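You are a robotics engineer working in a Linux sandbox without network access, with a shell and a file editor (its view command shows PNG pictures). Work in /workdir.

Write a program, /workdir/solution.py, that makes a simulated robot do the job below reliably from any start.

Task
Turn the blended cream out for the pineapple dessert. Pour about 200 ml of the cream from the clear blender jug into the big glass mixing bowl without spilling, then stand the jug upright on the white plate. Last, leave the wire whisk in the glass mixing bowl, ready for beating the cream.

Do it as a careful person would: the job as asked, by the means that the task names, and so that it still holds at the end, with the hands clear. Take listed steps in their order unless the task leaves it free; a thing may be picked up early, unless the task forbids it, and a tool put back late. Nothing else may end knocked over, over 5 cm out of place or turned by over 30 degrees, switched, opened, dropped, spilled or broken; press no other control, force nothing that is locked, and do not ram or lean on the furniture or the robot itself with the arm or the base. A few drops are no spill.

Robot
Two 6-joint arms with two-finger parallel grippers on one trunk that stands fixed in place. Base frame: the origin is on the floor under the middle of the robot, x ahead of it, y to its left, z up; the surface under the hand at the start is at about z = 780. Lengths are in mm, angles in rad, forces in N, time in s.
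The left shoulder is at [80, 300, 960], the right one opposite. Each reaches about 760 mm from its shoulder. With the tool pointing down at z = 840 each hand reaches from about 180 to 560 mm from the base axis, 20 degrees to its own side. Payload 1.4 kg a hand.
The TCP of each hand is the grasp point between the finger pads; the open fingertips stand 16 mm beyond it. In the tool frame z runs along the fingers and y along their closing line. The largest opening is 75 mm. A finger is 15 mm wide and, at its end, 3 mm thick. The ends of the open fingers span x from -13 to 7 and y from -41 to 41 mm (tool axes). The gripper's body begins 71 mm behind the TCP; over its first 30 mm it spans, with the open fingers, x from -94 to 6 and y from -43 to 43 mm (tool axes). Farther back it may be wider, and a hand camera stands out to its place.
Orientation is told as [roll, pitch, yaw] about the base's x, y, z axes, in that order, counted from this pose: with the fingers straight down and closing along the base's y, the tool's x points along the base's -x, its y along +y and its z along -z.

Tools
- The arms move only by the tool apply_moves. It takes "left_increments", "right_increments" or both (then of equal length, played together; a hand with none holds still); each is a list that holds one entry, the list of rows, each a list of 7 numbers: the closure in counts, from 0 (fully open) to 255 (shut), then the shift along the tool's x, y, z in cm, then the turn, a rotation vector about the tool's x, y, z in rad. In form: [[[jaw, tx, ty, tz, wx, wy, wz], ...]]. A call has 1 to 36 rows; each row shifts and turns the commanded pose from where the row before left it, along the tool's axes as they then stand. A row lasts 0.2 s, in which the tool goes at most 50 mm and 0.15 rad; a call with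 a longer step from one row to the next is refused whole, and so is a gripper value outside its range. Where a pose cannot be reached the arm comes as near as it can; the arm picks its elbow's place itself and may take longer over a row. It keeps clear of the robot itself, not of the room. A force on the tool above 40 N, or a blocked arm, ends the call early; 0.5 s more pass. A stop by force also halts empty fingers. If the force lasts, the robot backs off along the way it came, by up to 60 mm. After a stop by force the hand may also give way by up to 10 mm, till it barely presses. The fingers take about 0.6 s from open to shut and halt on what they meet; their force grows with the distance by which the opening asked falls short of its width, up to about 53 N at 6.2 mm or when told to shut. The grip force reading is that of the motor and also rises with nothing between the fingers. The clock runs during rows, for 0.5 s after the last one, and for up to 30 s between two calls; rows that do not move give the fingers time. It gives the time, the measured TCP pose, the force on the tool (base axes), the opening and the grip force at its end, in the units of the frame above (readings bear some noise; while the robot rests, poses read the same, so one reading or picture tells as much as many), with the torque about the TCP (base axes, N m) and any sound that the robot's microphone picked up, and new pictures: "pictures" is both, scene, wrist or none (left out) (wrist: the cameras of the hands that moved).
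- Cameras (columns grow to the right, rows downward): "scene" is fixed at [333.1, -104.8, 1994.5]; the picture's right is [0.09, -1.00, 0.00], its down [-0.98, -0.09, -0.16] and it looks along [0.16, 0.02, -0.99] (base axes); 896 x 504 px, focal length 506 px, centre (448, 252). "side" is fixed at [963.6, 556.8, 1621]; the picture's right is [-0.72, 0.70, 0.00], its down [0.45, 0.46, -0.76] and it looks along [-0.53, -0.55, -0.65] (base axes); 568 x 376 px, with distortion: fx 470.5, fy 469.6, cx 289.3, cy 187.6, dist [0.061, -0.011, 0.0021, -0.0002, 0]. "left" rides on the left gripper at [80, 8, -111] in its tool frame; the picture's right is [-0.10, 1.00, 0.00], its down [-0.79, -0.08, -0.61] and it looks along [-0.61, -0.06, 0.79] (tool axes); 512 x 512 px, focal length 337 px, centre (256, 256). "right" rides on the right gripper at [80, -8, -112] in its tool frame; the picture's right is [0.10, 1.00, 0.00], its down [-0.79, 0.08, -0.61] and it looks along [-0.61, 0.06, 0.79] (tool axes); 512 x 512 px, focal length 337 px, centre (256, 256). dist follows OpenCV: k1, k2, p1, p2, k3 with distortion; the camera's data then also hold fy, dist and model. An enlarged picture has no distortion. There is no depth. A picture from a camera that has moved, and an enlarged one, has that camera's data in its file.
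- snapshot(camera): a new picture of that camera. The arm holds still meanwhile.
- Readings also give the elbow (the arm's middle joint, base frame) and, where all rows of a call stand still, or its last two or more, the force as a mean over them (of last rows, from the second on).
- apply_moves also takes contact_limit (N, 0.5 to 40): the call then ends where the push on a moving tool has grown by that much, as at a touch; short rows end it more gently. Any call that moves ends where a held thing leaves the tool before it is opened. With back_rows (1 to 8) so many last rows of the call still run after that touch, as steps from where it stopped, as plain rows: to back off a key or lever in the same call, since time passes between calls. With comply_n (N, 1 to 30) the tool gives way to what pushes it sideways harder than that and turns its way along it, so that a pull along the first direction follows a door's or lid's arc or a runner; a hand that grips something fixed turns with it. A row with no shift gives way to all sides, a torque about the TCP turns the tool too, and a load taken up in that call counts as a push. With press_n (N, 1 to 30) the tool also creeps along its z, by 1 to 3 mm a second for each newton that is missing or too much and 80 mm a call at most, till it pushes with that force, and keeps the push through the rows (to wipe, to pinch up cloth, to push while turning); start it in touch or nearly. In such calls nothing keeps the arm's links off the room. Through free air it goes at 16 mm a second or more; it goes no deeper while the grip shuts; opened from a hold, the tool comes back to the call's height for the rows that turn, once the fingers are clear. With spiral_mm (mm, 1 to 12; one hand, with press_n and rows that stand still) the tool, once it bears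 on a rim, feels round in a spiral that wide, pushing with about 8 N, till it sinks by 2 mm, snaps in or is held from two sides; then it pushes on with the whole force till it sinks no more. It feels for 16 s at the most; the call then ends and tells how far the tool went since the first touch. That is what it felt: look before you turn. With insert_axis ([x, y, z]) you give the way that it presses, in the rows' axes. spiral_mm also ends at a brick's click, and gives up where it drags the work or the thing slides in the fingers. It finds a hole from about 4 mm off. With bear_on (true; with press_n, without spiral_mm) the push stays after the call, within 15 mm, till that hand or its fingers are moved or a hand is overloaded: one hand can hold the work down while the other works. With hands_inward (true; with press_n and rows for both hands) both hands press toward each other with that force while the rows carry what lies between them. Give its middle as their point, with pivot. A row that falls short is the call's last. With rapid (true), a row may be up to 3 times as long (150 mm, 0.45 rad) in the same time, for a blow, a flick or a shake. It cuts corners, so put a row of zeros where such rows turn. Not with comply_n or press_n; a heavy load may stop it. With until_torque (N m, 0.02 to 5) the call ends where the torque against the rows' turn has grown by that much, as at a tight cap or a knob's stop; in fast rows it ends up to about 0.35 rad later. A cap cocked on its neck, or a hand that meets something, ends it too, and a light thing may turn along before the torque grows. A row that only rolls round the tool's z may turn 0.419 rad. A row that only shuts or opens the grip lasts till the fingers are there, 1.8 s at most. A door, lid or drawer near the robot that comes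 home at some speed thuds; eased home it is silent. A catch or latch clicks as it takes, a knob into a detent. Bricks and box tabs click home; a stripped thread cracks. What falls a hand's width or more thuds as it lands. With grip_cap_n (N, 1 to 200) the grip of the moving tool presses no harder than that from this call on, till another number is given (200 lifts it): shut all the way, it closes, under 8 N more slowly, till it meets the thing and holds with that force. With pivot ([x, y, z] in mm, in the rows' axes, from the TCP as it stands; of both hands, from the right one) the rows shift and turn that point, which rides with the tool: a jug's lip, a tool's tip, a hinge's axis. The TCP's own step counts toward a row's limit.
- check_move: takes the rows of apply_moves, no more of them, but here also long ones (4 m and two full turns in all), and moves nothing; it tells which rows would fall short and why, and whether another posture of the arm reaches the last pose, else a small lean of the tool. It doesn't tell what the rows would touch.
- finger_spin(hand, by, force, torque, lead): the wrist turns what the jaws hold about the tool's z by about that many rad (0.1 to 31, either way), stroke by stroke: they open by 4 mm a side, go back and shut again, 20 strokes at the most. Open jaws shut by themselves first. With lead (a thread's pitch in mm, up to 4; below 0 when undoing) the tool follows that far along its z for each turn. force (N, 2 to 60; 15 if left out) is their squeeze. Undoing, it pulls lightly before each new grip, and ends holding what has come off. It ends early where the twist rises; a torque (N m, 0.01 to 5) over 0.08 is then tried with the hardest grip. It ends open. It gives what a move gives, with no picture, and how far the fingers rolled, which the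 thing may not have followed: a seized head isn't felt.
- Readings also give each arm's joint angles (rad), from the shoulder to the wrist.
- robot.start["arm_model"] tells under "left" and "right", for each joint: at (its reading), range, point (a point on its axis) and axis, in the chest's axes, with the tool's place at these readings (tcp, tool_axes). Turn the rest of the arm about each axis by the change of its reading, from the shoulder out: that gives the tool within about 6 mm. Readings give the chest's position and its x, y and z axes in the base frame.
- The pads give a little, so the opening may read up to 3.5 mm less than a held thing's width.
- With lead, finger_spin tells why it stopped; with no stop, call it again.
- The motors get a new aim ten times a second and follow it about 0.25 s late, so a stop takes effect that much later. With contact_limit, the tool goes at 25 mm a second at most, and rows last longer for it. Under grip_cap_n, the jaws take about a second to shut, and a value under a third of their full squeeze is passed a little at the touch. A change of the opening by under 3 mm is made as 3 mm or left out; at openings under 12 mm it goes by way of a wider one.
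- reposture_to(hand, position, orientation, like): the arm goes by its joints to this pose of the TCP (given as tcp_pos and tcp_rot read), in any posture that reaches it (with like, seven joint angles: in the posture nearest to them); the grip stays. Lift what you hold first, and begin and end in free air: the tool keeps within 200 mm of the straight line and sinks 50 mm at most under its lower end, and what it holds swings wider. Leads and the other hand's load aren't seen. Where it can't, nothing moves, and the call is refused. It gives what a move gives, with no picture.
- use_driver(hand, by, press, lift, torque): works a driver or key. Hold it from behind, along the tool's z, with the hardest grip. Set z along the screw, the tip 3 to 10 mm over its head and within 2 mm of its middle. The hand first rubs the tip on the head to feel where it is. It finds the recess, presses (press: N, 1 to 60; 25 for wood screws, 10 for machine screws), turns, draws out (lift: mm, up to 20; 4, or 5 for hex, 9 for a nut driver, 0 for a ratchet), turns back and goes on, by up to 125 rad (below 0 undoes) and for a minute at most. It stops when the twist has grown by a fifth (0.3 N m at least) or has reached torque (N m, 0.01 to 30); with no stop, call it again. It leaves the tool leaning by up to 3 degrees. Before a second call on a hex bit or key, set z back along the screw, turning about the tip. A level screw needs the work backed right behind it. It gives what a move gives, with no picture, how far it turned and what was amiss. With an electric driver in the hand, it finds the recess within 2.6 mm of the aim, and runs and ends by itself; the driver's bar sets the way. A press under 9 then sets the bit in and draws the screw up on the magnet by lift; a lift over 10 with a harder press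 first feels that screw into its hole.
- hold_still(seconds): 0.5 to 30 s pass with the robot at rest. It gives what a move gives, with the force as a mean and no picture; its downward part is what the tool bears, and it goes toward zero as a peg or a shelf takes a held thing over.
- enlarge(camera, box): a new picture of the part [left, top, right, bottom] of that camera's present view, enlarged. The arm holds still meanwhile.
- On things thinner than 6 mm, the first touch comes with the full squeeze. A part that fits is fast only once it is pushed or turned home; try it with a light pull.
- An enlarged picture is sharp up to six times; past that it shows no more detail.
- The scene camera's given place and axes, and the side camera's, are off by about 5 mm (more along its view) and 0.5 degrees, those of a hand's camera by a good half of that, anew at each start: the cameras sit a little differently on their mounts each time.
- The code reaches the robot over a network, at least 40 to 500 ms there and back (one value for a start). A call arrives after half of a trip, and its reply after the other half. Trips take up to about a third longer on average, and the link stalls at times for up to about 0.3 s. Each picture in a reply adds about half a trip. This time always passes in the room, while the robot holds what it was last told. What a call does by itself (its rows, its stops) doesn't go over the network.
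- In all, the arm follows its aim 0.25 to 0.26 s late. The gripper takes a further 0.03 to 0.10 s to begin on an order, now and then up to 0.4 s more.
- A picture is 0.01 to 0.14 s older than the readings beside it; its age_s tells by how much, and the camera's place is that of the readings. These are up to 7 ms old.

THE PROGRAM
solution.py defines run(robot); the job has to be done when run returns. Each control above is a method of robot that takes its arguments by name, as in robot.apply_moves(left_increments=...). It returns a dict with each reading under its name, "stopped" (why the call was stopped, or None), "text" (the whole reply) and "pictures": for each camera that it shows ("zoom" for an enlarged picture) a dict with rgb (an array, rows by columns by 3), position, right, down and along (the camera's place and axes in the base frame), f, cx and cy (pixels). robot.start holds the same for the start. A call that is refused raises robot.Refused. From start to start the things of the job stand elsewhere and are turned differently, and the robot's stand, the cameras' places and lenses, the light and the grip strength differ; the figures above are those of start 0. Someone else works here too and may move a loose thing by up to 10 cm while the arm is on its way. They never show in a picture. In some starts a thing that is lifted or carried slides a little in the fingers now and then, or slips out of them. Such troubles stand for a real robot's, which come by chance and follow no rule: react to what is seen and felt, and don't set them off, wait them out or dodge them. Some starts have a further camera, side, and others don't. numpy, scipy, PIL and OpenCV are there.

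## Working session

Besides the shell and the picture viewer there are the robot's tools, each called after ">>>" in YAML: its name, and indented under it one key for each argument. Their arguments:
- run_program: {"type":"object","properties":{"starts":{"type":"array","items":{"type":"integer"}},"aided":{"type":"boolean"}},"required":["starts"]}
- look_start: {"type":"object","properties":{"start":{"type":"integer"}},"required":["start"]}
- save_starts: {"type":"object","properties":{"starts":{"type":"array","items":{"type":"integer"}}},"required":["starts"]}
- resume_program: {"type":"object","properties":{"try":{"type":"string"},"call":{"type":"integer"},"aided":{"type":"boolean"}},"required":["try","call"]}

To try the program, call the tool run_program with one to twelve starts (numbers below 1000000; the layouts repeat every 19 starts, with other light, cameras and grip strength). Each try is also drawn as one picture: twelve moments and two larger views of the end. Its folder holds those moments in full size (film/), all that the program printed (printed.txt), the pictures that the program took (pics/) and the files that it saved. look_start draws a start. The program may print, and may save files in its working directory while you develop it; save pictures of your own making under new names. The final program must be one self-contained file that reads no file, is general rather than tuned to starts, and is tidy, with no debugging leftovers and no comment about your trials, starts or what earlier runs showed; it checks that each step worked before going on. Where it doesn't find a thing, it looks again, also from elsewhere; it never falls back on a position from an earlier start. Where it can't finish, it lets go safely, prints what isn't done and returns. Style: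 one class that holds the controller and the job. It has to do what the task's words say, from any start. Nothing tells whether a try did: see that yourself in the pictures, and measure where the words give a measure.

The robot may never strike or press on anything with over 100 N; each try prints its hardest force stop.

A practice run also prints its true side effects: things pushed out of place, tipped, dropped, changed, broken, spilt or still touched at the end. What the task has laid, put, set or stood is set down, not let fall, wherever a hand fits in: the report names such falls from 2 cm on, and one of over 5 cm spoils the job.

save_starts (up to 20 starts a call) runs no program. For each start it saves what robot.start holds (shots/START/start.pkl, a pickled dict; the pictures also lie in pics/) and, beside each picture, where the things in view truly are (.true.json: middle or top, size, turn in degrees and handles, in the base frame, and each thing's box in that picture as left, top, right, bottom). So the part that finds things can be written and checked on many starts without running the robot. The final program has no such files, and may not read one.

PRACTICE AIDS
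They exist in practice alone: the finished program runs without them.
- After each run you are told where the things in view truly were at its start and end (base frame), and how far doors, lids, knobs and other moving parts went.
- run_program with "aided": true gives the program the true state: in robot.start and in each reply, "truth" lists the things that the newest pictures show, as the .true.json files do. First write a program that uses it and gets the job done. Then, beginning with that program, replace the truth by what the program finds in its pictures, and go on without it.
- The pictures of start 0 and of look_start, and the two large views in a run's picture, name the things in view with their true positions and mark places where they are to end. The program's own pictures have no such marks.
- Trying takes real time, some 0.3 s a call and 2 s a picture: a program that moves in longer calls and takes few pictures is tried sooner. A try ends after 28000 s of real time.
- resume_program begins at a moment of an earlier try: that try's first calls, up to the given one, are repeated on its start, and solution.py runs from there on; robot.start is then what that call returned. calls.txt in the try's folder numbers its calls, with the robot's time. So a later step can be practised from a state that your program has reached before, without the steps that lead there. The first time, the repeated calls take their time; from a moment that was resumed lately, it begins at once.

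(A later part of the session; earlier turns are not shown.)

```bash
cd /workdir/dev; ls; wc sol.py job.py; cat mk.sh fin.sh mk2.sh ed.py
```

```text
base.py
base2.py
base3.py
cal.py
cams.pkl
cams.py
dbg.py
dv.sh
e1.py
e10.py
e11.py
e12.py
e13.py
e14.py
e15.py
e16.py
e17.py
e18.py
e19.py
e2.py
e20.py
e21.py
e22.py
e23.py
e24.py
e25.py
e26.py
e27.py
e28.py
e29.py
e3.py
e30.py
e31.py
e32.py
e4.py
e5.py
e6.py
e7.py
e8.py
e9.py
ed.py
expo.py
f1.py
f2.py
f3.py
f4.py
f4h.py
f5.py
f6.py
f7.py
f8.py
f9.py
fin.sh
geo.py
gp.py
job.py
job_029.py
job_030.py
job_033.py
job_034.py
job_036.py
job_037.py
job_040.py
job_044.py
job_065.py
job_072.py
kin.py
last.sh
lg.sh
lp.py
mk.sh
mk2.sh
mock.py
mock_old.py
mp.py
mr.py
near.pkl
ov.py
plan1.py
plan2.py
plan3.py
plan4.py
plan5.py
pours.py
pv.py
see.py
sights.pkl
sm.py
sol.py
sol_029.py
sol_030.py
sol_033.py
sol_034.py
sol_036.py
sol_037.py
sol_040.py
sol_044.py
sol_065.py
sol_072.py
stub.py
t1.py
t10.py
t11.py
t12.py
t13.py
t14.py
t15.py
t16.py
t17.py
t18.py
t19.py
t2.py
t20.py
t21.py
t22.py
t23.py
t24.py
t25.py
t26.py
t27.py
t28.py
t29.py
t3.py
t30.py
t31.py
t32.py
t33.py
t34.py
t35.py
t36.py
t4.py
t5.py
t6.py
t7.py
t8.py
t9.py
u2.py
util.py
v.py
v1
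wb.py
whiskfits.pkl
  493  3526 23996 sol.py
 1021  6283 54718 job.py
 1514  9809 78714 total
#!/bin/bash
cd /workdir/dev; cat sol.py job.py dbg.py "$@" > ../solution.py; python -c "import ast;ast.parse(open('/workdir/solution.py').read())"
#!/bin/bash
cd /workdir/dev; (cat sol.py job.py; printf '\n\ndef run(robot):\n    CreamJob(robot).run()\n') > ../solution.py; python -c "import ast;ast.parse(open('/workdir/solution.py').read())"; awk 'length>120{print FILENAME": "FNR}' ../solution.py
#!/bin/bash
(python mock.py 0 1 2 3 4 5 6 7 8 9 > /tmp/m1 2>&1 &  python mock.py 10 11 12 13 14 15 16 17 18 > /tmp/m2 2>&1; wait); cat /tmp/m1 /tmp/m2 | sed 's/ whisk.* V/ V/; s/ t[0-9]* n[0-9]*//; s/ c(.*cpu[0-9]*//; s/\(P-*[0-9]*\) \1/\1/' | cut -c1-200
def rep(path,a,b):
    t=open(path).read(); assert t.count(a)==1,(t.count(a),a); open(path,'w').write(t.replace(a,b))
def between(path,a,b,new):
    t=open(path).read(); i=t.index(a); k=t.index(b,i+1); open(path,'w').write(t[:i]+new+t[k:])
S,J='/workdir/dev/sol.py','/workdir/dev/job.py'
```

```bash
cd /workdir/dev; cat sol.py
```

```text
"""Pour 200 ml of cream from the blender jug into the glass bowl, stand the jug on the plate
and leave the whisk in the bowl.

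Things are found by laying their outlines over the camera pictures. The arms are steered in joint
space, with the sag of their soft joints under the jug's weight added to every command.
Lengths are in mm, angles in rad, forces in N, volumes in ml.
"""
import re
from contextlib import suppress
from functools import partial
from itertools import product
from types import SimpleNamespace

import cv2
import numpy as np
from scipy.ndimage import maximum_filter1d, uniform_filter1d
from scipy.spatial.transform import Rotation

TABLE = 780.0
PORTION = 200.0
UP = np.array([0.0, 0.0, 1.0])

# ---------------------------------------------------------------- arms

SIDES = {"left": 1, "right": -1}
POINTING_DOWN = np.diag([-1.0, 1.0, -1.0])
LOWER = np.array([-2.583, -1.536, 0.36, -1.536, -1.536, -2.059])
UPPER = np.array([2.583, 2.059, 3.054, 1.536, 1.536, 2.059])
UPPER_ARM, FOREARM, ELBOW_BEND, WRIST, HAND_Z, HAND_X = 264.0, 252.2, 0.2402, 74.0, 166.3, 44.0
STIFFNESS = np.array([80.0, 80.0, 80.0, 10.0, 10.0, 10.0])  # N m per rad
MAX_SAG = 70.0  # a call that ends with the tool much farther from its command counts as blocked
MAX_SLACK = 0.14  # how much of the margin to the joints' limits a plan may give up
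PARKED = np.array([0.0, -0.35, 1.45, 1.45, 0.0, 0.0])
RAISED = np.array([0.0, -0.4, 1.5, 0.5, 0.0, 0.0])
OPEN, AJAR, NARROW, SHUT = 0, 120, 153, 255  # closures for gaps of 75, 40, 30 and 0 mm


def turn(vector):
    return Rotation.from_rotvec(vector).as_matrix()


def turn_vector(R):
    return Rotation.from_matrix(R).as_rotvec()


def heading(yaw, tilt=0.0):
    """Axes turned about the vertical by yaw, with their x then dipped by tilt."""
    return turn(np.multiply.outer(yaw, UP)) @ turn(np.multiply.outer(tilt, [0.0, 1.0, 0.0]))


def yaw_of(R):
    return np.arctan2(-R[0, 1], R[1, 1])


def tilt_of(R):
    return np.arctan2(-R[2, 0], R[2, 2])


def wrap(angle):
    return (angle + np.pi) % (2 * np.pi) - np.pi


def ease(n):
    t = np.arange(1, n + 1) / n
    return t * t * (3 - 2 * t)


def glide(start, goal, n):
    """n rows that go smoothly from start to goal."""
    return start + np.outer(ease(n), goal - start)


def forward(side, q):
    """Joint angles (..., 6) -> TCP, tool axes, a point on each joint and each joint's axis."""
    q1, q2, q3, q4, q5, q6 = np.moveaxis(np.asarray(q, float)[..., None], -2, 0)
    out = np.concatenate([np.cos(q1), np.sin(q1), 0 * q1], -1)
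    across = np.cross(UP, out)

    def link(angle):
        return np.sin(angle) * out + np.cos(angle) * UP

    base = np.array([60.0, 300.0 * side, 960.0]) + 0 * out
    shoulder = base + 20 * out
    elbow = shoulder + UPPER_ARM * link(q2)
    wrist = elbow + FOREARM * link(q2 + q3 - ELBOW_BEND)
    pitch = q2 + q3 + q4
    hand = wrist + WRIST * link(pitch)
    under = link(pitch + np.pi / 2)
    z = link(pitch) * np.cos(q5) + across * np.sin(q5)
    x = under * np.cos(q6) + np.cross(z, under) * np.sin(q6)
    return (hand + HAND_Z * z + HAND_X * x, np.stack([x, np.cross(z, x), z], -1),
            np.stack([base, shoulder, elbow, wrist, hand, hand], -2),
            np.stack([UP + 0 * out, across, across, across, -under, z], -2))


def inverse(side, p, R):
    """TCP and tool axes -> joint angles and how far they are from a limit or from full stretch."""
    x, z = R[..., :, 0], R[..., :, 2]
    hand = p - HAND_Z * z - HAND_X * x - [60.0, 300.0 * side, 960.0]
    q1 = np.arctan2(hand[..., 1], hand[..., 0])
    out = np.stack([np.cos(q1), np.sin(q1), 0 * q1], -1)
    q5 = np.arcsin(np.clip((z * np.cross(UP, out)).sum(-1), -1, 1))
    pitch = wrap(np.arctan2((z * out).sum(-1), z[..., 2]) - np.pi / 2) + np.pi / 2
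    under = np.cos(pitch)[..., None] * out - np.sin(pitch)[..., None] * UP
    q6 = np.arctan2((np.cross(under, x) * z).sum(-1), (under * x).sum(-1))
    reach = np.hypot(hand[..., 0], hand[..., 1]) - 20 - WRIST * np.sin(pitch)
    height = hand[..., 2] - WRIST * np.cos(pitch)
    span = np.hypot(reach, height)
    cosine = (span ** 2 - UPPER_ARM ** 2 - FOREARM ** 2) / (2 * UPPER_ARM * FOREARM)
    bend = np.arccos(np.clip(cosine, -1, 0.98))
    q2 = np.arctan2(reach, height) - np.arctan2(FOREARM * np.sin(bend), UPPER_ARM + FOREARM * np.cos(bend))
    q3 = bend + ELBOW_BEND
    q = np.stack([q1, q2, q3, pitch - q2 - q3, q5, q6], -1)
    return q, np.minimum(np.minimum(q - LOWER, UPPER - q).min(-1), (UPPER_ARM + FOREARM + 7 - span) / 120)


def counter_sag(side, q, weight, centre):
    """Joint angles to command so that the arm stands at q with a weight at centre (tool axes)."""
    p, R, points, axes = forward(side, q)
    lever = ((p + R @ centre)[..., None, :] - points) / 1000
    return q + np.cross(axes, lever)[..., 2] * np.asarray(weight)[..., None] / STIFFNESS


def hand_balls(side):
    """Balls (x, y, z, radius in tool axes) that enclose a hand and its camera."""
    pairs = [(-3, 22, 8, 9), (-10, 25, -12, 16), (-20, 29, -38, 22), (-22, 34, -58, 22), (-66, 34, -58, 22),
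             (-20, 30, -85, 28), (-68, 30, -85, 28)]
    return np.array([(x, s * y, z, r) for x, y, z, r in pairs for s in (1, -1)]
                    + [(-44, 0, -125, 36), (-44, 0, -166, 45), (-95, 0, -166, 35), (80, 8 * side, -114, 15),
                       (40, 0, -120, 14)], float)


def place(points, origin, R):
    return origin[..., None, :] + points[:, :3] @ np.swapaxes(R, -1, -2)


def gaps(centres, radii, posts):
    """Sideways and upward gaps between balls and upright cylinders (x, y, radius, top)."""
    aside = np.hypot(centres[..., None, 0] - posts[:, 0], centres[..., None, 1] - posts[:, 1]) - posts[:, 2]
    return aside - radii[:, None], centres[..., None, 2] - posts[:, 3] - radii[:, None]


def arm_balls(side, q, carried=np.zeros((0, 4))):
    """Centres and radii of balls that enclose an arm, its hand and what that carries."""
    p, R, points, _ = forward(side, q)
    balls = np.vstack([hand_balls(side), carried])
    t = np.linspace(0.25, 1, 4)[:, None]
    links = [points[..., k, None, :] * (1 - t) + points[..., k + 1, None, :] * t for k in (1, 2)]
    return np.concatenate([place(balls, p, R)] + links, -2), np.r_[balls[:, 3], np.full(8, 42.0)]


def clearance(side, q, posts, carried=np.zeros((0, 4))):
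    """Least gap between the cylinders and the arm with the balls that it carries."""
    return np.maximum(*gaps(*arm_balls(side, q, carried), posts)).min((-1, -2))


# ---------------------------------------------------------------- pictures

BLUE, EDGE, PALE, WIRE = range(4)  # a blue line, any edge, an edge from warm to pale, a thin line
DIRECTIONS = 12


def project(picture, points):
    """Column, row and pixels per mm of points in a picture."""
    d = points - picture["position"]
    z = np.maximum(d @ picture["along"], 1.0)
    x, y = d @ picture["right"] / z, d @ picture["down"] / z
    if picture.get("dist") is not None:
        k1, k2, p1, p2, k3 = picture["dist"]
        r2 = np.minimum(x * x + y * y, 1.5)
        gain = 1 + r2 * (k1 + r2 * (k2 + r2 * k3))
        x, y = (x * gain + 2 * p1 * x * y + p2 * (r2 + 2 * x * x), y * gain + p1 * (r2 + 2 * y * y) + 2 * p2 * x * y)
    f = picture["f"]
    return picture["cx"] + f * x - 0.5, picture["cy"] + picture.get("fy", f) * y - 0.5, f / z


def in_sight(picture, points, centres, radii):
    """Which of the points lie within a picture and behind none of the balls."""
    u, v, scale = project(picture, points)
    ball_u, ball_v, ball_scale = (a[..., None, :] for a in project(picture, centres))
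    covered = np.hypot(u[..., None] - ball_u, v[..., None] - ball_v) < radii * ball_scale
    rows, columns = picture["rgb"].shape[:2]
    return (u > 0) & (u < columns) & (v > 0) & (v < rows) & ~(covered & (ball_scale > scale[..., None])).any(-1)


def blur(image, width):
    return cv2.GaussianBlur(image, (0, 0), float(width))


def slopes(image):
    return cv2.Sobel(image, -1, 1, 0, scale=1 / 8), cv2.Sobel(image, -1, 0, 1, scale=1 / 8)


def curvatures(image):
    dx, dy = slopes(image)
    return np.stack([*slopes(dx), slopes(dy)[1]], -1)


def line_maps(picture, near, outline):
    """How much each pixel looks like a piece of the outline, in percent.

    The indices are coarse to fine, kind of line, its direction, row and column."""
    scale = min(float(project(picture, near)[2]), 2.5)
    light = np.log(picture["rgb"].astype(np.float32) + 15)
    tint = light[..., 2] - light[..., 0]
    thickness = max(0.7, 1.1 * scale)
    grey, hue = slopes(blur(light.mean(-1), 0.7)), slopes(blur(tint, 1.0))
    blue, thin = curvatures(blur(tint, thickness)), curvatures(blur(light.mean(-1), 0.7 * thickness))
    steep = np.hypot(*slopes(blur(light.mean(-1), 1.5 * thickness)))
    maps = np.zeros((3, 4, DIRECTIONS, tint.shape[0] + 2, tint.shape[1] + 2), np.int8)
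    for k in range(DIRECTIONS):
        c, s = float(np.cos(np.pi * k / DIRECTIONS)), float(np.sin(np.pi * k / DIRECTIONS))
        across, along = (np.array(w, np.float32) for w in ([c * c, 2 * c * s, s * s], [s * s, -2 * c * s, c * c]))
        warming = c * hue[0] + s * hue[1]
        for kind in np.unique(outline[:, 8]).astype(int):
            if kind == BLUE:
                ridge = np.maximum(-(blue @ across) - np.abs(blue @ along), 0) * (thickness ** 2 + 1)
                sign = ridge / (ridge + 0.04)
            elif kind == EDGE:
                edge = np.maximum(np.hypot(c * grey[0] + s * grey[1], 2 * warming)
                                  - 2 * np.hypot(c * grey[1] - s * grey[0], 2 * (c * hue[1] - s * hue[0])), 0)
                sign = edge / (edge + 0.03)
            elif kind == PALE:
                sign = np.tanh(warming / 0.04)
            else:
                wire = np.maximum((np.abs(thin @ across) - 2 * np.abs(thin @ along)) * (thickness + 0.5)
                                  - 1.3 * steep, 0)
                sign = wire / (wire + 0.02)
            clutter = 0.7 * cv2.blur(cv2.blur(sign, (21, 21)), (21, 21))
            for level, width in enumerate((max(2.0, 3.0 * scale), max(1.2, 1.3 * scale), 0.6)):
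                maps[level, kind, k, 1:-1, 1:-1] = np.rint(100 * (blur(sign, width) - clutter)).clip(-127, 127)
    return maps


def blank(picture, points, width):
    """Wipe a line of this width out of a picture's line maps."""
    u, v, scale = project(picture, points)
    mask = np.zeros(picture["maps"].shape[-2:], np.uint8)
    line = np.rint(np.c_[u, v] + 1).clip(-1e4, 1e4).astype(np.int32)
    cv2.polylines(mask, [line], False, 1, int(np.clip(width * scale.mean(), 1, 100)))
    picture["maps"][..., mask > 0] = 0


def stroke(points, kind, weight, aside=0.0):
    """Outline rows for a polyline; aside shifts it sideways in the picture, as the flank of a tube."""
    n = len(points) - 1
    aside = np.broadcast_to(aside, n + 1)
    return np.c_[points[:-1], points[1:], aside[:-1], aside[1:], np.full(n, kind), np.full(n, weight / n)]


def flanks(points, radius, weight):
    return np.vstack([stroke(points, EDGE, weight / 2, s * np.asarray(radius)) for s in (1, -1)])


def circle(radius, height, n=48):
    a = np.linspace(0, 2 * np.pi, n + 1)
    radius = radius / np.cos(np.pi / n)
    return np.c_[radius * np.cos(a), radius * np.sin(a), height + 0 * a]


def divide(corners, n):
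    corners = np.array(corners, float)
    way = np.r_[0, np.cumsum(np.linalg.norm(np.diff(corners, axis=0), axis=1))]
    return np.stack([np.interp(np.linspace(0, way[-1], n + 1), way, c) for c in corners.T], 1)


def trace(picture, outline, origins, axes):
    """Column, row and normal direction of each piece of an outline, for many poses."""
    u0, v0, scale = project(picture, place(outline, origins, axes))
    u1, v1, _ = project(picture, place(outline[:, 3:], origins, axes))
    du, dv = u1 - u0, v1 - v0
    scale = scale / (np.hypot(du, dv) + 1e-6)
    aside, flare = scale * (outline[:, 6] + outline[:, 7]) / 2, scale * (outline[:, 7] - outline[:, 6])
    return (u0 + u1) / 2 - dv * aside, (v0 + v1) / 2 + du * aside, np.arctan2(dv * flare - du, dv + du * flare)


def match(picture, maps, outline, origins, axes):
    """How well the outline lies on the picture in each of the poses."""
    u, v, normal = trace(picture, outline, origins, axes)
    k = np.rint(normal * (DIRECTIONS / np.pi)).astype(int)
    kind = outline[:, 8].astype(int)
    row, column = (np.clip(a + 1.5, 0, n - 1).astype(int) for a, n in zip((v, u), maps.shape[2:]))
    found = maps[kind, k % DIRECTIONS, row, column]
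    return np.where((kind == PALE) & (k % (2 * DIRECTIONS) >= DIRECTIONS), -found, found) @ outline[:, 9] / 100


def fit(picture, outline, origin, R, spread, rng, tries=6000, keep=3, pivot=None):
    """The pose near the given one in which the outline matches best.

    spread holds the doubt in x, y, z and in the turns about them; a wide one is searched evenly.
    The turns go round the outline's middle, but those about x and y round pivot if one is given."""
    maps, spread = picture["maps"], np.array(spread, float)
    middle = origin + R @ np.average(outline[:, :3], 0, np.abs(outline[:, 9]))
    pivot = middle if pivot is None else pivot
    wide = spread > [45, 45, 45, 1.5, 1.5, 1.5]

    def poses(x):
        x = x * spread
        tilts = turn(x[:, 3:] * [1, 1, 0])
        turns = tilts @ turn(x[:, 3:] * UP)
        return pivot + x[:, :3] + tilts @ (middle - pivot) + turns @ (origin - middle), turns @ R

    def value(x, level):
        return match(picture, maps[level], outline, *poses(x)) - 0.002 * (x * x) @ ~wide

    seeds = np.where(wide, rng.uniform(-1, 1, (tries, 6)), rng.normal(size=(tries, 6)))
    promise = np.concatenate([value(x, 0) for x in np.array_split(seeds, tries // 500)])
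    tipping = 10 / (83 + np.linalg.norm(middle - pivot))
    step = np.minimum(1, np.array([10, 10, 10, tipping, tipping, 0.12]) / spread)
    results = []
    for _ in range(keep):
        x, cover = seeds[promise.argmax()], np.diag(step ** 2)
        promise[np.linalg.norm((seeds - x) / step, axis=1) < 3] = -np.inf
        for level in [0] * 6 + [1] * 7 + [2] * 7:
            trials = x + rng.normal(size=(200, 6)) @ np.linalg.cholesky(cover + 1e-10 * np.eye(6)).T
            best = trials[np.argsort(-value(trials, level))[:18]]
            cover = 0.35 * cover + 0.78 * (best - x).T @ (best - x) / len(best)
            x = best.mean(0)
        results.append((value(x[None], 2)[0], x))
    score, x = max(results, key=lambda result: result[0])
    origins, axes = poses(x[None])
    return SimpleNamespace(origin=origins[0], R=axes[0], score=score, picture=picture)


def best_of(finds):
    return max(filter(None, finds), key=lambda find: find.score, default=None)


# ---------------------------------------------------------------- the things, each in its own axes

# Jug: origin under its middle, x toward the spout. Whisk: origin at its middle, x toward the wires.
HANDLE = [(-72, 0, 203), (-101, 0, 201), (-108.5, 0, 196), (-113, 0, 187), (-110, 0, 111), (-93.5, 0, 75),
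          (-60, 0, 68.5)]
LIP = np.array([83.0, 0.0, 220.0])
JUG_CENTRE = np.array([-8.0, 0.0, 85.0])
JUG_WEIGHT = 5.8
JUG_FLOOR, JUG_BORE, JUG_TAPER, SPOUT_ROOT = 18.0, 46.0, 0.113, 188.0
JUG_BALLS = np.vstack([np.c_[circle(r - 8, h, 12)[1:], np.full(12, 8.0)]
                       for r, h in ((47, 8), (54, 60), (61, 115), (67, 170), (74, 213))]
                      + [np.c_[divide(HANDLE, 7), np.full(8, 9.0)], [(76, 0, 213, 8)]])
BOWL_RADIUS, BOWL_HEIGHT = 116.0, 101.0
PLATE_FLOOR = 7.0
WHISK_HEIGHT, WHISK_SLOPE = 19.7, -0.073
WIRES = np.array([92.0, 0.0, 0.0])  # where the whisk is widest
WHISK_BALLS = np.array([(-130, 0, 0, 14), (-95, 0, 0, 14), (-60, 0, 0, 14), (-25, 0, 0, 14), (10, 0, 0, 14),
                        (45, 0, 0, 20), (82, 0, 0, 28), (117, 0, 0, 28)], float)


def jug_outline(band, brim, handle):
    """The blue band under the rim, the rim and the handle count by these weights."""
    rim = circle(73.8 + 9 * np.exp(-(wrap(np.linspace(0, 2 * np.pi, 65)) / 0.22) ** 2), 220, 64)
    return np.vstack([stroke(circle(69.8, 202.5), BLUE, band), stroke(rim, BLUE, brim), stroke(rim, EDGE, 0.1),
                      stroke(circle(47, 17.5, 32), EDGE, 0.08), stroke(circle(46.5, -3.5, 32), EDGE, 0.08),
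                      flanks(divide(HANDLE, 24), 8.1, handle),
                      flanks(divide([(0, 0, 21), (0, 0, 195)], 10), np.linspace(50, 69.5, 11), 0.07)])


def bowl_outline():
    axis = divide([(0, 0, 10), (0, 0, 90)], 12)
    rings = ((115.3, 99, 64, 0.15), (47.5, 3, 32, 0.12), (65, 6, 32, 0.15))
    return np.vstack([stroke(circle(r, h, n), EDGE, weight) for r, h, n, weight in rings]
                     + [flanks(circle(117, 100, 64), 2.4, 0.43),
                        flanks(axis, np.interp(axis[:, 2], [10, 37, 63, 90], [68.5, 92.6, 105.2, 112.3]), 0.15)])


def plate_outline():
    return np.vstack([stroke(circle(99.9, 19, 64), kind, 0.5) for kind in (EDGE, PALE)])


def steel_outline(weight):
    """The whisk's handle: pale steel whose flanks mirror the table."""
    axis = divide([(-131, 0, 0), (-24, 0, 0)], 14)
    return np.vstack([flanks(axis, 10, 0.43 * weight), stroke(axis, PALE, 0.28 * weight, 8),
                      stroke(axis[::-1], PALE, 0.28 * weight, 8)])


def whisk_outline():
    x = np.array([-14, 15, 40, 60, 78, 92, 104, 115, 124, 131, 137])
    r = np.array([4.5, 9.5, 15.7, 21, 24.7, 26, 25.2, 22.3, 18, 12, 3])
    wires = [stroke(np.c_[x, r * np.cos(a), r * np.sin(a)], WIRE, 0.15) for a in np.arange(10) * np.pi / 5]
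    ends = [stroke(circle(9, end, 8)[:, [2, 0, 1]], EDGE, 0.03) for end in (-133, -21)]
    bare = [flanks(divide([(a, 0, 0), (b, 0, 0)], 4), aside, -0.08) for a, b, aside in
            ((-200, -155, 10), (-200, -155, 20), (-110, -10, 26), (160, 205, 10), (160, 205, 24))]
    return np.vstack(wires + ends + bare + [steel_outline(0.3)])


def handle_outline():
    """What a hand's camera sees of the whisk from close by."""
    return np.vstack([steel_outline(0.7), stroke(divide([(-136, 7, 0), (-136, -7, 0)], 4), PALE, 0.15),
                      stroke(circle(9.5, -25, 12)[3:10, ::-1] * [1, 1, -1], EDGE, 0.06),
                      flanks(divide([(-16, 0, 0), (25, 0, 0)], 5), np.linspace(4.5, 12, 6), 0.1),
                      flanks(divide([(-175, 0, 0), (-145, 0, 0)], 4), 9, -0.1)])


# middle, size: what an enlarged picture has to show; sure: the least match that counts as seen;
# rise: the doubt in height; spin: the doubt in yaw; region: x, y and how far round that to search.
THINGS = {
    "jug": SimpleNamespace(outline=jug_outline(0.35, 0.17, 0.19), middle=[-10, 0, 115], size=170, sure=0.25,
                           rise=6, spin=np.pi, region=(620, 20, 220, 280)),
    "bowl": SimpleNamespace(outline=bowl_outline(), middle=[0, 0, 55], size=150, sure=0.16,
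                            rise=4, spin=0.001, region=(590, -260, 200, 280)),
    "plate": SimpleNamespace(outline=plate_outline(), middle=[0, 0, 15], size=135, sure=0.33,
                             rise=6, spin=0.001, region=(540, 280, 210, 260)),
    "whisk": SimpleNamespace(outline=whisk_outline(), middle=[0, 0, 0], size=190, sure=0.23,
                             rise=1, spin=np.pi, region=(460, -20, 150, 260)),
    "near jug": SimpleNamespace(outline=jug_outline(0.3, 0.3, 0.4), middle=[-10, 0, 115], sure=0.18),
    "near whisk": SimpleNamespace(outline=handle_outline(), middle=[-80, 0, 0], sure=0.29),
}


def jug_radius(level):
    return JUG_BORE + JUG_TAPER * (level - JUG_FLOOR)


def jug_volume(level):
    return np.pi / (3000 * JUG_TAPER) * (jug_radius(level) ** 3 - JUG_BORE ** 3)


def cream_heights(up, level, share, angle):
    """How far along the jug's axis a level surface lies, at a share of the bore and an angle round it."""
    slope = share * (up[0] * np.cos(angle) + up[1] * np.sin(angle))
    return (level - jug_radius(0) * slope) / (up[2] + JUG_TAPER * slope)


def cream_volume(up, level):
    """Volume under a surface at this level above the jug's origin; up is the vertical in the jug's axes."""
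    heights = cream_heights(up, level, np.sqrt((np.arange(40)[:, None] + 0.5) / 40), np.arange(72) * np.pi / 36)
    return jug_volume(np.maximum(heights, JUG_FLOOR)).mean()


def cream_outline(up, level):
    angles = np.linspace(-np.pi, np.pi, 241)
    heights = cream_heights(up, level, 1.0, angles)
    shore = np.c_[jug_radius(heights) * np.cos(angles), jug_radius(heights) * np.sin(angles), heights]
    shore = shore[heights > JUG_FLOOR]
    return stroke(divide(np.vstack([shore, shore[:1]]), 120), EDGE, 1.0)


def lip_of(pose):
    """Where the lip is for a pose (x, y, z, yaw, tilt) of the jug."""
    return pose[:3] + heading(*pose[3:]) @ LIP


def volume_kept(tilt):
    """How much cream stays behind the spout at this tilt."""
    up = heading(0.0, tilt)[2]
    return cream_volume(up, up @ [jug_radius(SPOUT_ROOT), 0, SPOUT_ROOT])


def tilt_to_keep(volume):
    tilts = np.radians(np.arange(83, 50, -0.5))
    return np.interp(volume, [volume_kept(tilt) for tilt in tilts], tilts)


DEPTH = 8.0  # how far the TCP goes past what the fingers close on


def grip_on_jug(way, point, width, snug, slant, pitch, heights, twist=0.0, liking=1.0, around=0.0, slide=54.0):
    """A grip, in the jug's axes, for fingers that come along its wall and close across it.

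    The fingers' opening reads width on it, and no more than snug once they are far enough past it.
    The approach lists how far before and above the grip the hand halts on its way there.
    At the end of that the hand turns toward the jug by twist.
    The jug can slide down by so much before its handle catches on a finger."""
    R = heading(0.0, -slant) @ heading(way * (np.pi / 2 + twist), pitch - np.pi / 2) @ POINTING_DOWN
    return SimpleNamespace(thing="jug", point=heading(around) @ (point + DEPTH * R[:, 2]), axes=heading(around) @ R,
                           approach=(*zip((81, 81, 58, 38), heights), (18, 2), (0, 0)),
                           along=UP, twist=way * twist, width=width, snug=snug, slide=slide, liking=liking)


def grip_on_whisk(flip, lean, roll):
    """A grip from above on the whisk's handle, with the fingertips just on the table."""
    R = turn([roll, 0, 0]) @ heading(0.0, lean - WHISK_SLOPE) @ heading(flip) @ POINTING_DOWN
    return SimpleNamespace(thing="whisk", point=np.array([-97.0, 0, 0]) - (2 + 6 * abs(lean)) * R[:, 2], axes=R,
                           approach=((110, 30), (100, 0), (50, 0), (22, 0), (0, 0)),
                           along=np.array([-1.0, 0, 0]), twist=0.0, liking=1 - 0.5 * abs(lean) - abs(roll))


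WHISK_GRIPS = [grip_on_whisk(flip, lean, roll) for roll in (0.0, 0.25, -0.25)
               for flip, leans in ((0.0, (0, 0.3, -0.3, -0.55)), (np.pi, (0, 0.3, -0.3, 0.55))) for lean in leans]
# One finger goes through the jug's handle. The twist makes the jug's weight swing it against the hand, not away.
# The steeper pitch keeps the wrist higher, over the bowl or the whisk.
PITCHES = ((0.09, (197, 57, 31, 14), 1.0), (0.15, (185, 71, 49, 22), 0.4))
HANDLE_GRIPS, PLAIN_GRIPS = ([grip_on_jug(way, (-111, 0, 141), 15.5, 15.65, 0.0, pitch, heights, twist, liking)
                              for pitch, heights, liking in PITCHES for way in (1, -1)] for twist in (0.28, 0.0))
# Where those are out of reach, the jug is first moved a little way with a plain grip, or by its rim.
RIM_GRIPS = [grip_on_jug(way, (-71, 0, 212), 8.0, np.inf, JUG_TAPER, 0.5, (45, 45, 24, 10), around=around, slide=0.0)
             for way in (1, -1) for around in np.radians([*range(45, 155, 15), *range(-45, -155, -15)])]
HOVER = 30.0  # at this height the jug is lined up before it is set down
CRUISE = 45.0  # it is carried at least this high over everything
DROOP = 90.0  # and by this much higher once it hangs askew
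INSET = 23.0  # how far past the bowl's middle the whisk's wires are laid
REST_TILT = 1.0  # at this tilt the jug's lip is over the bowl and no cream runs yet
```

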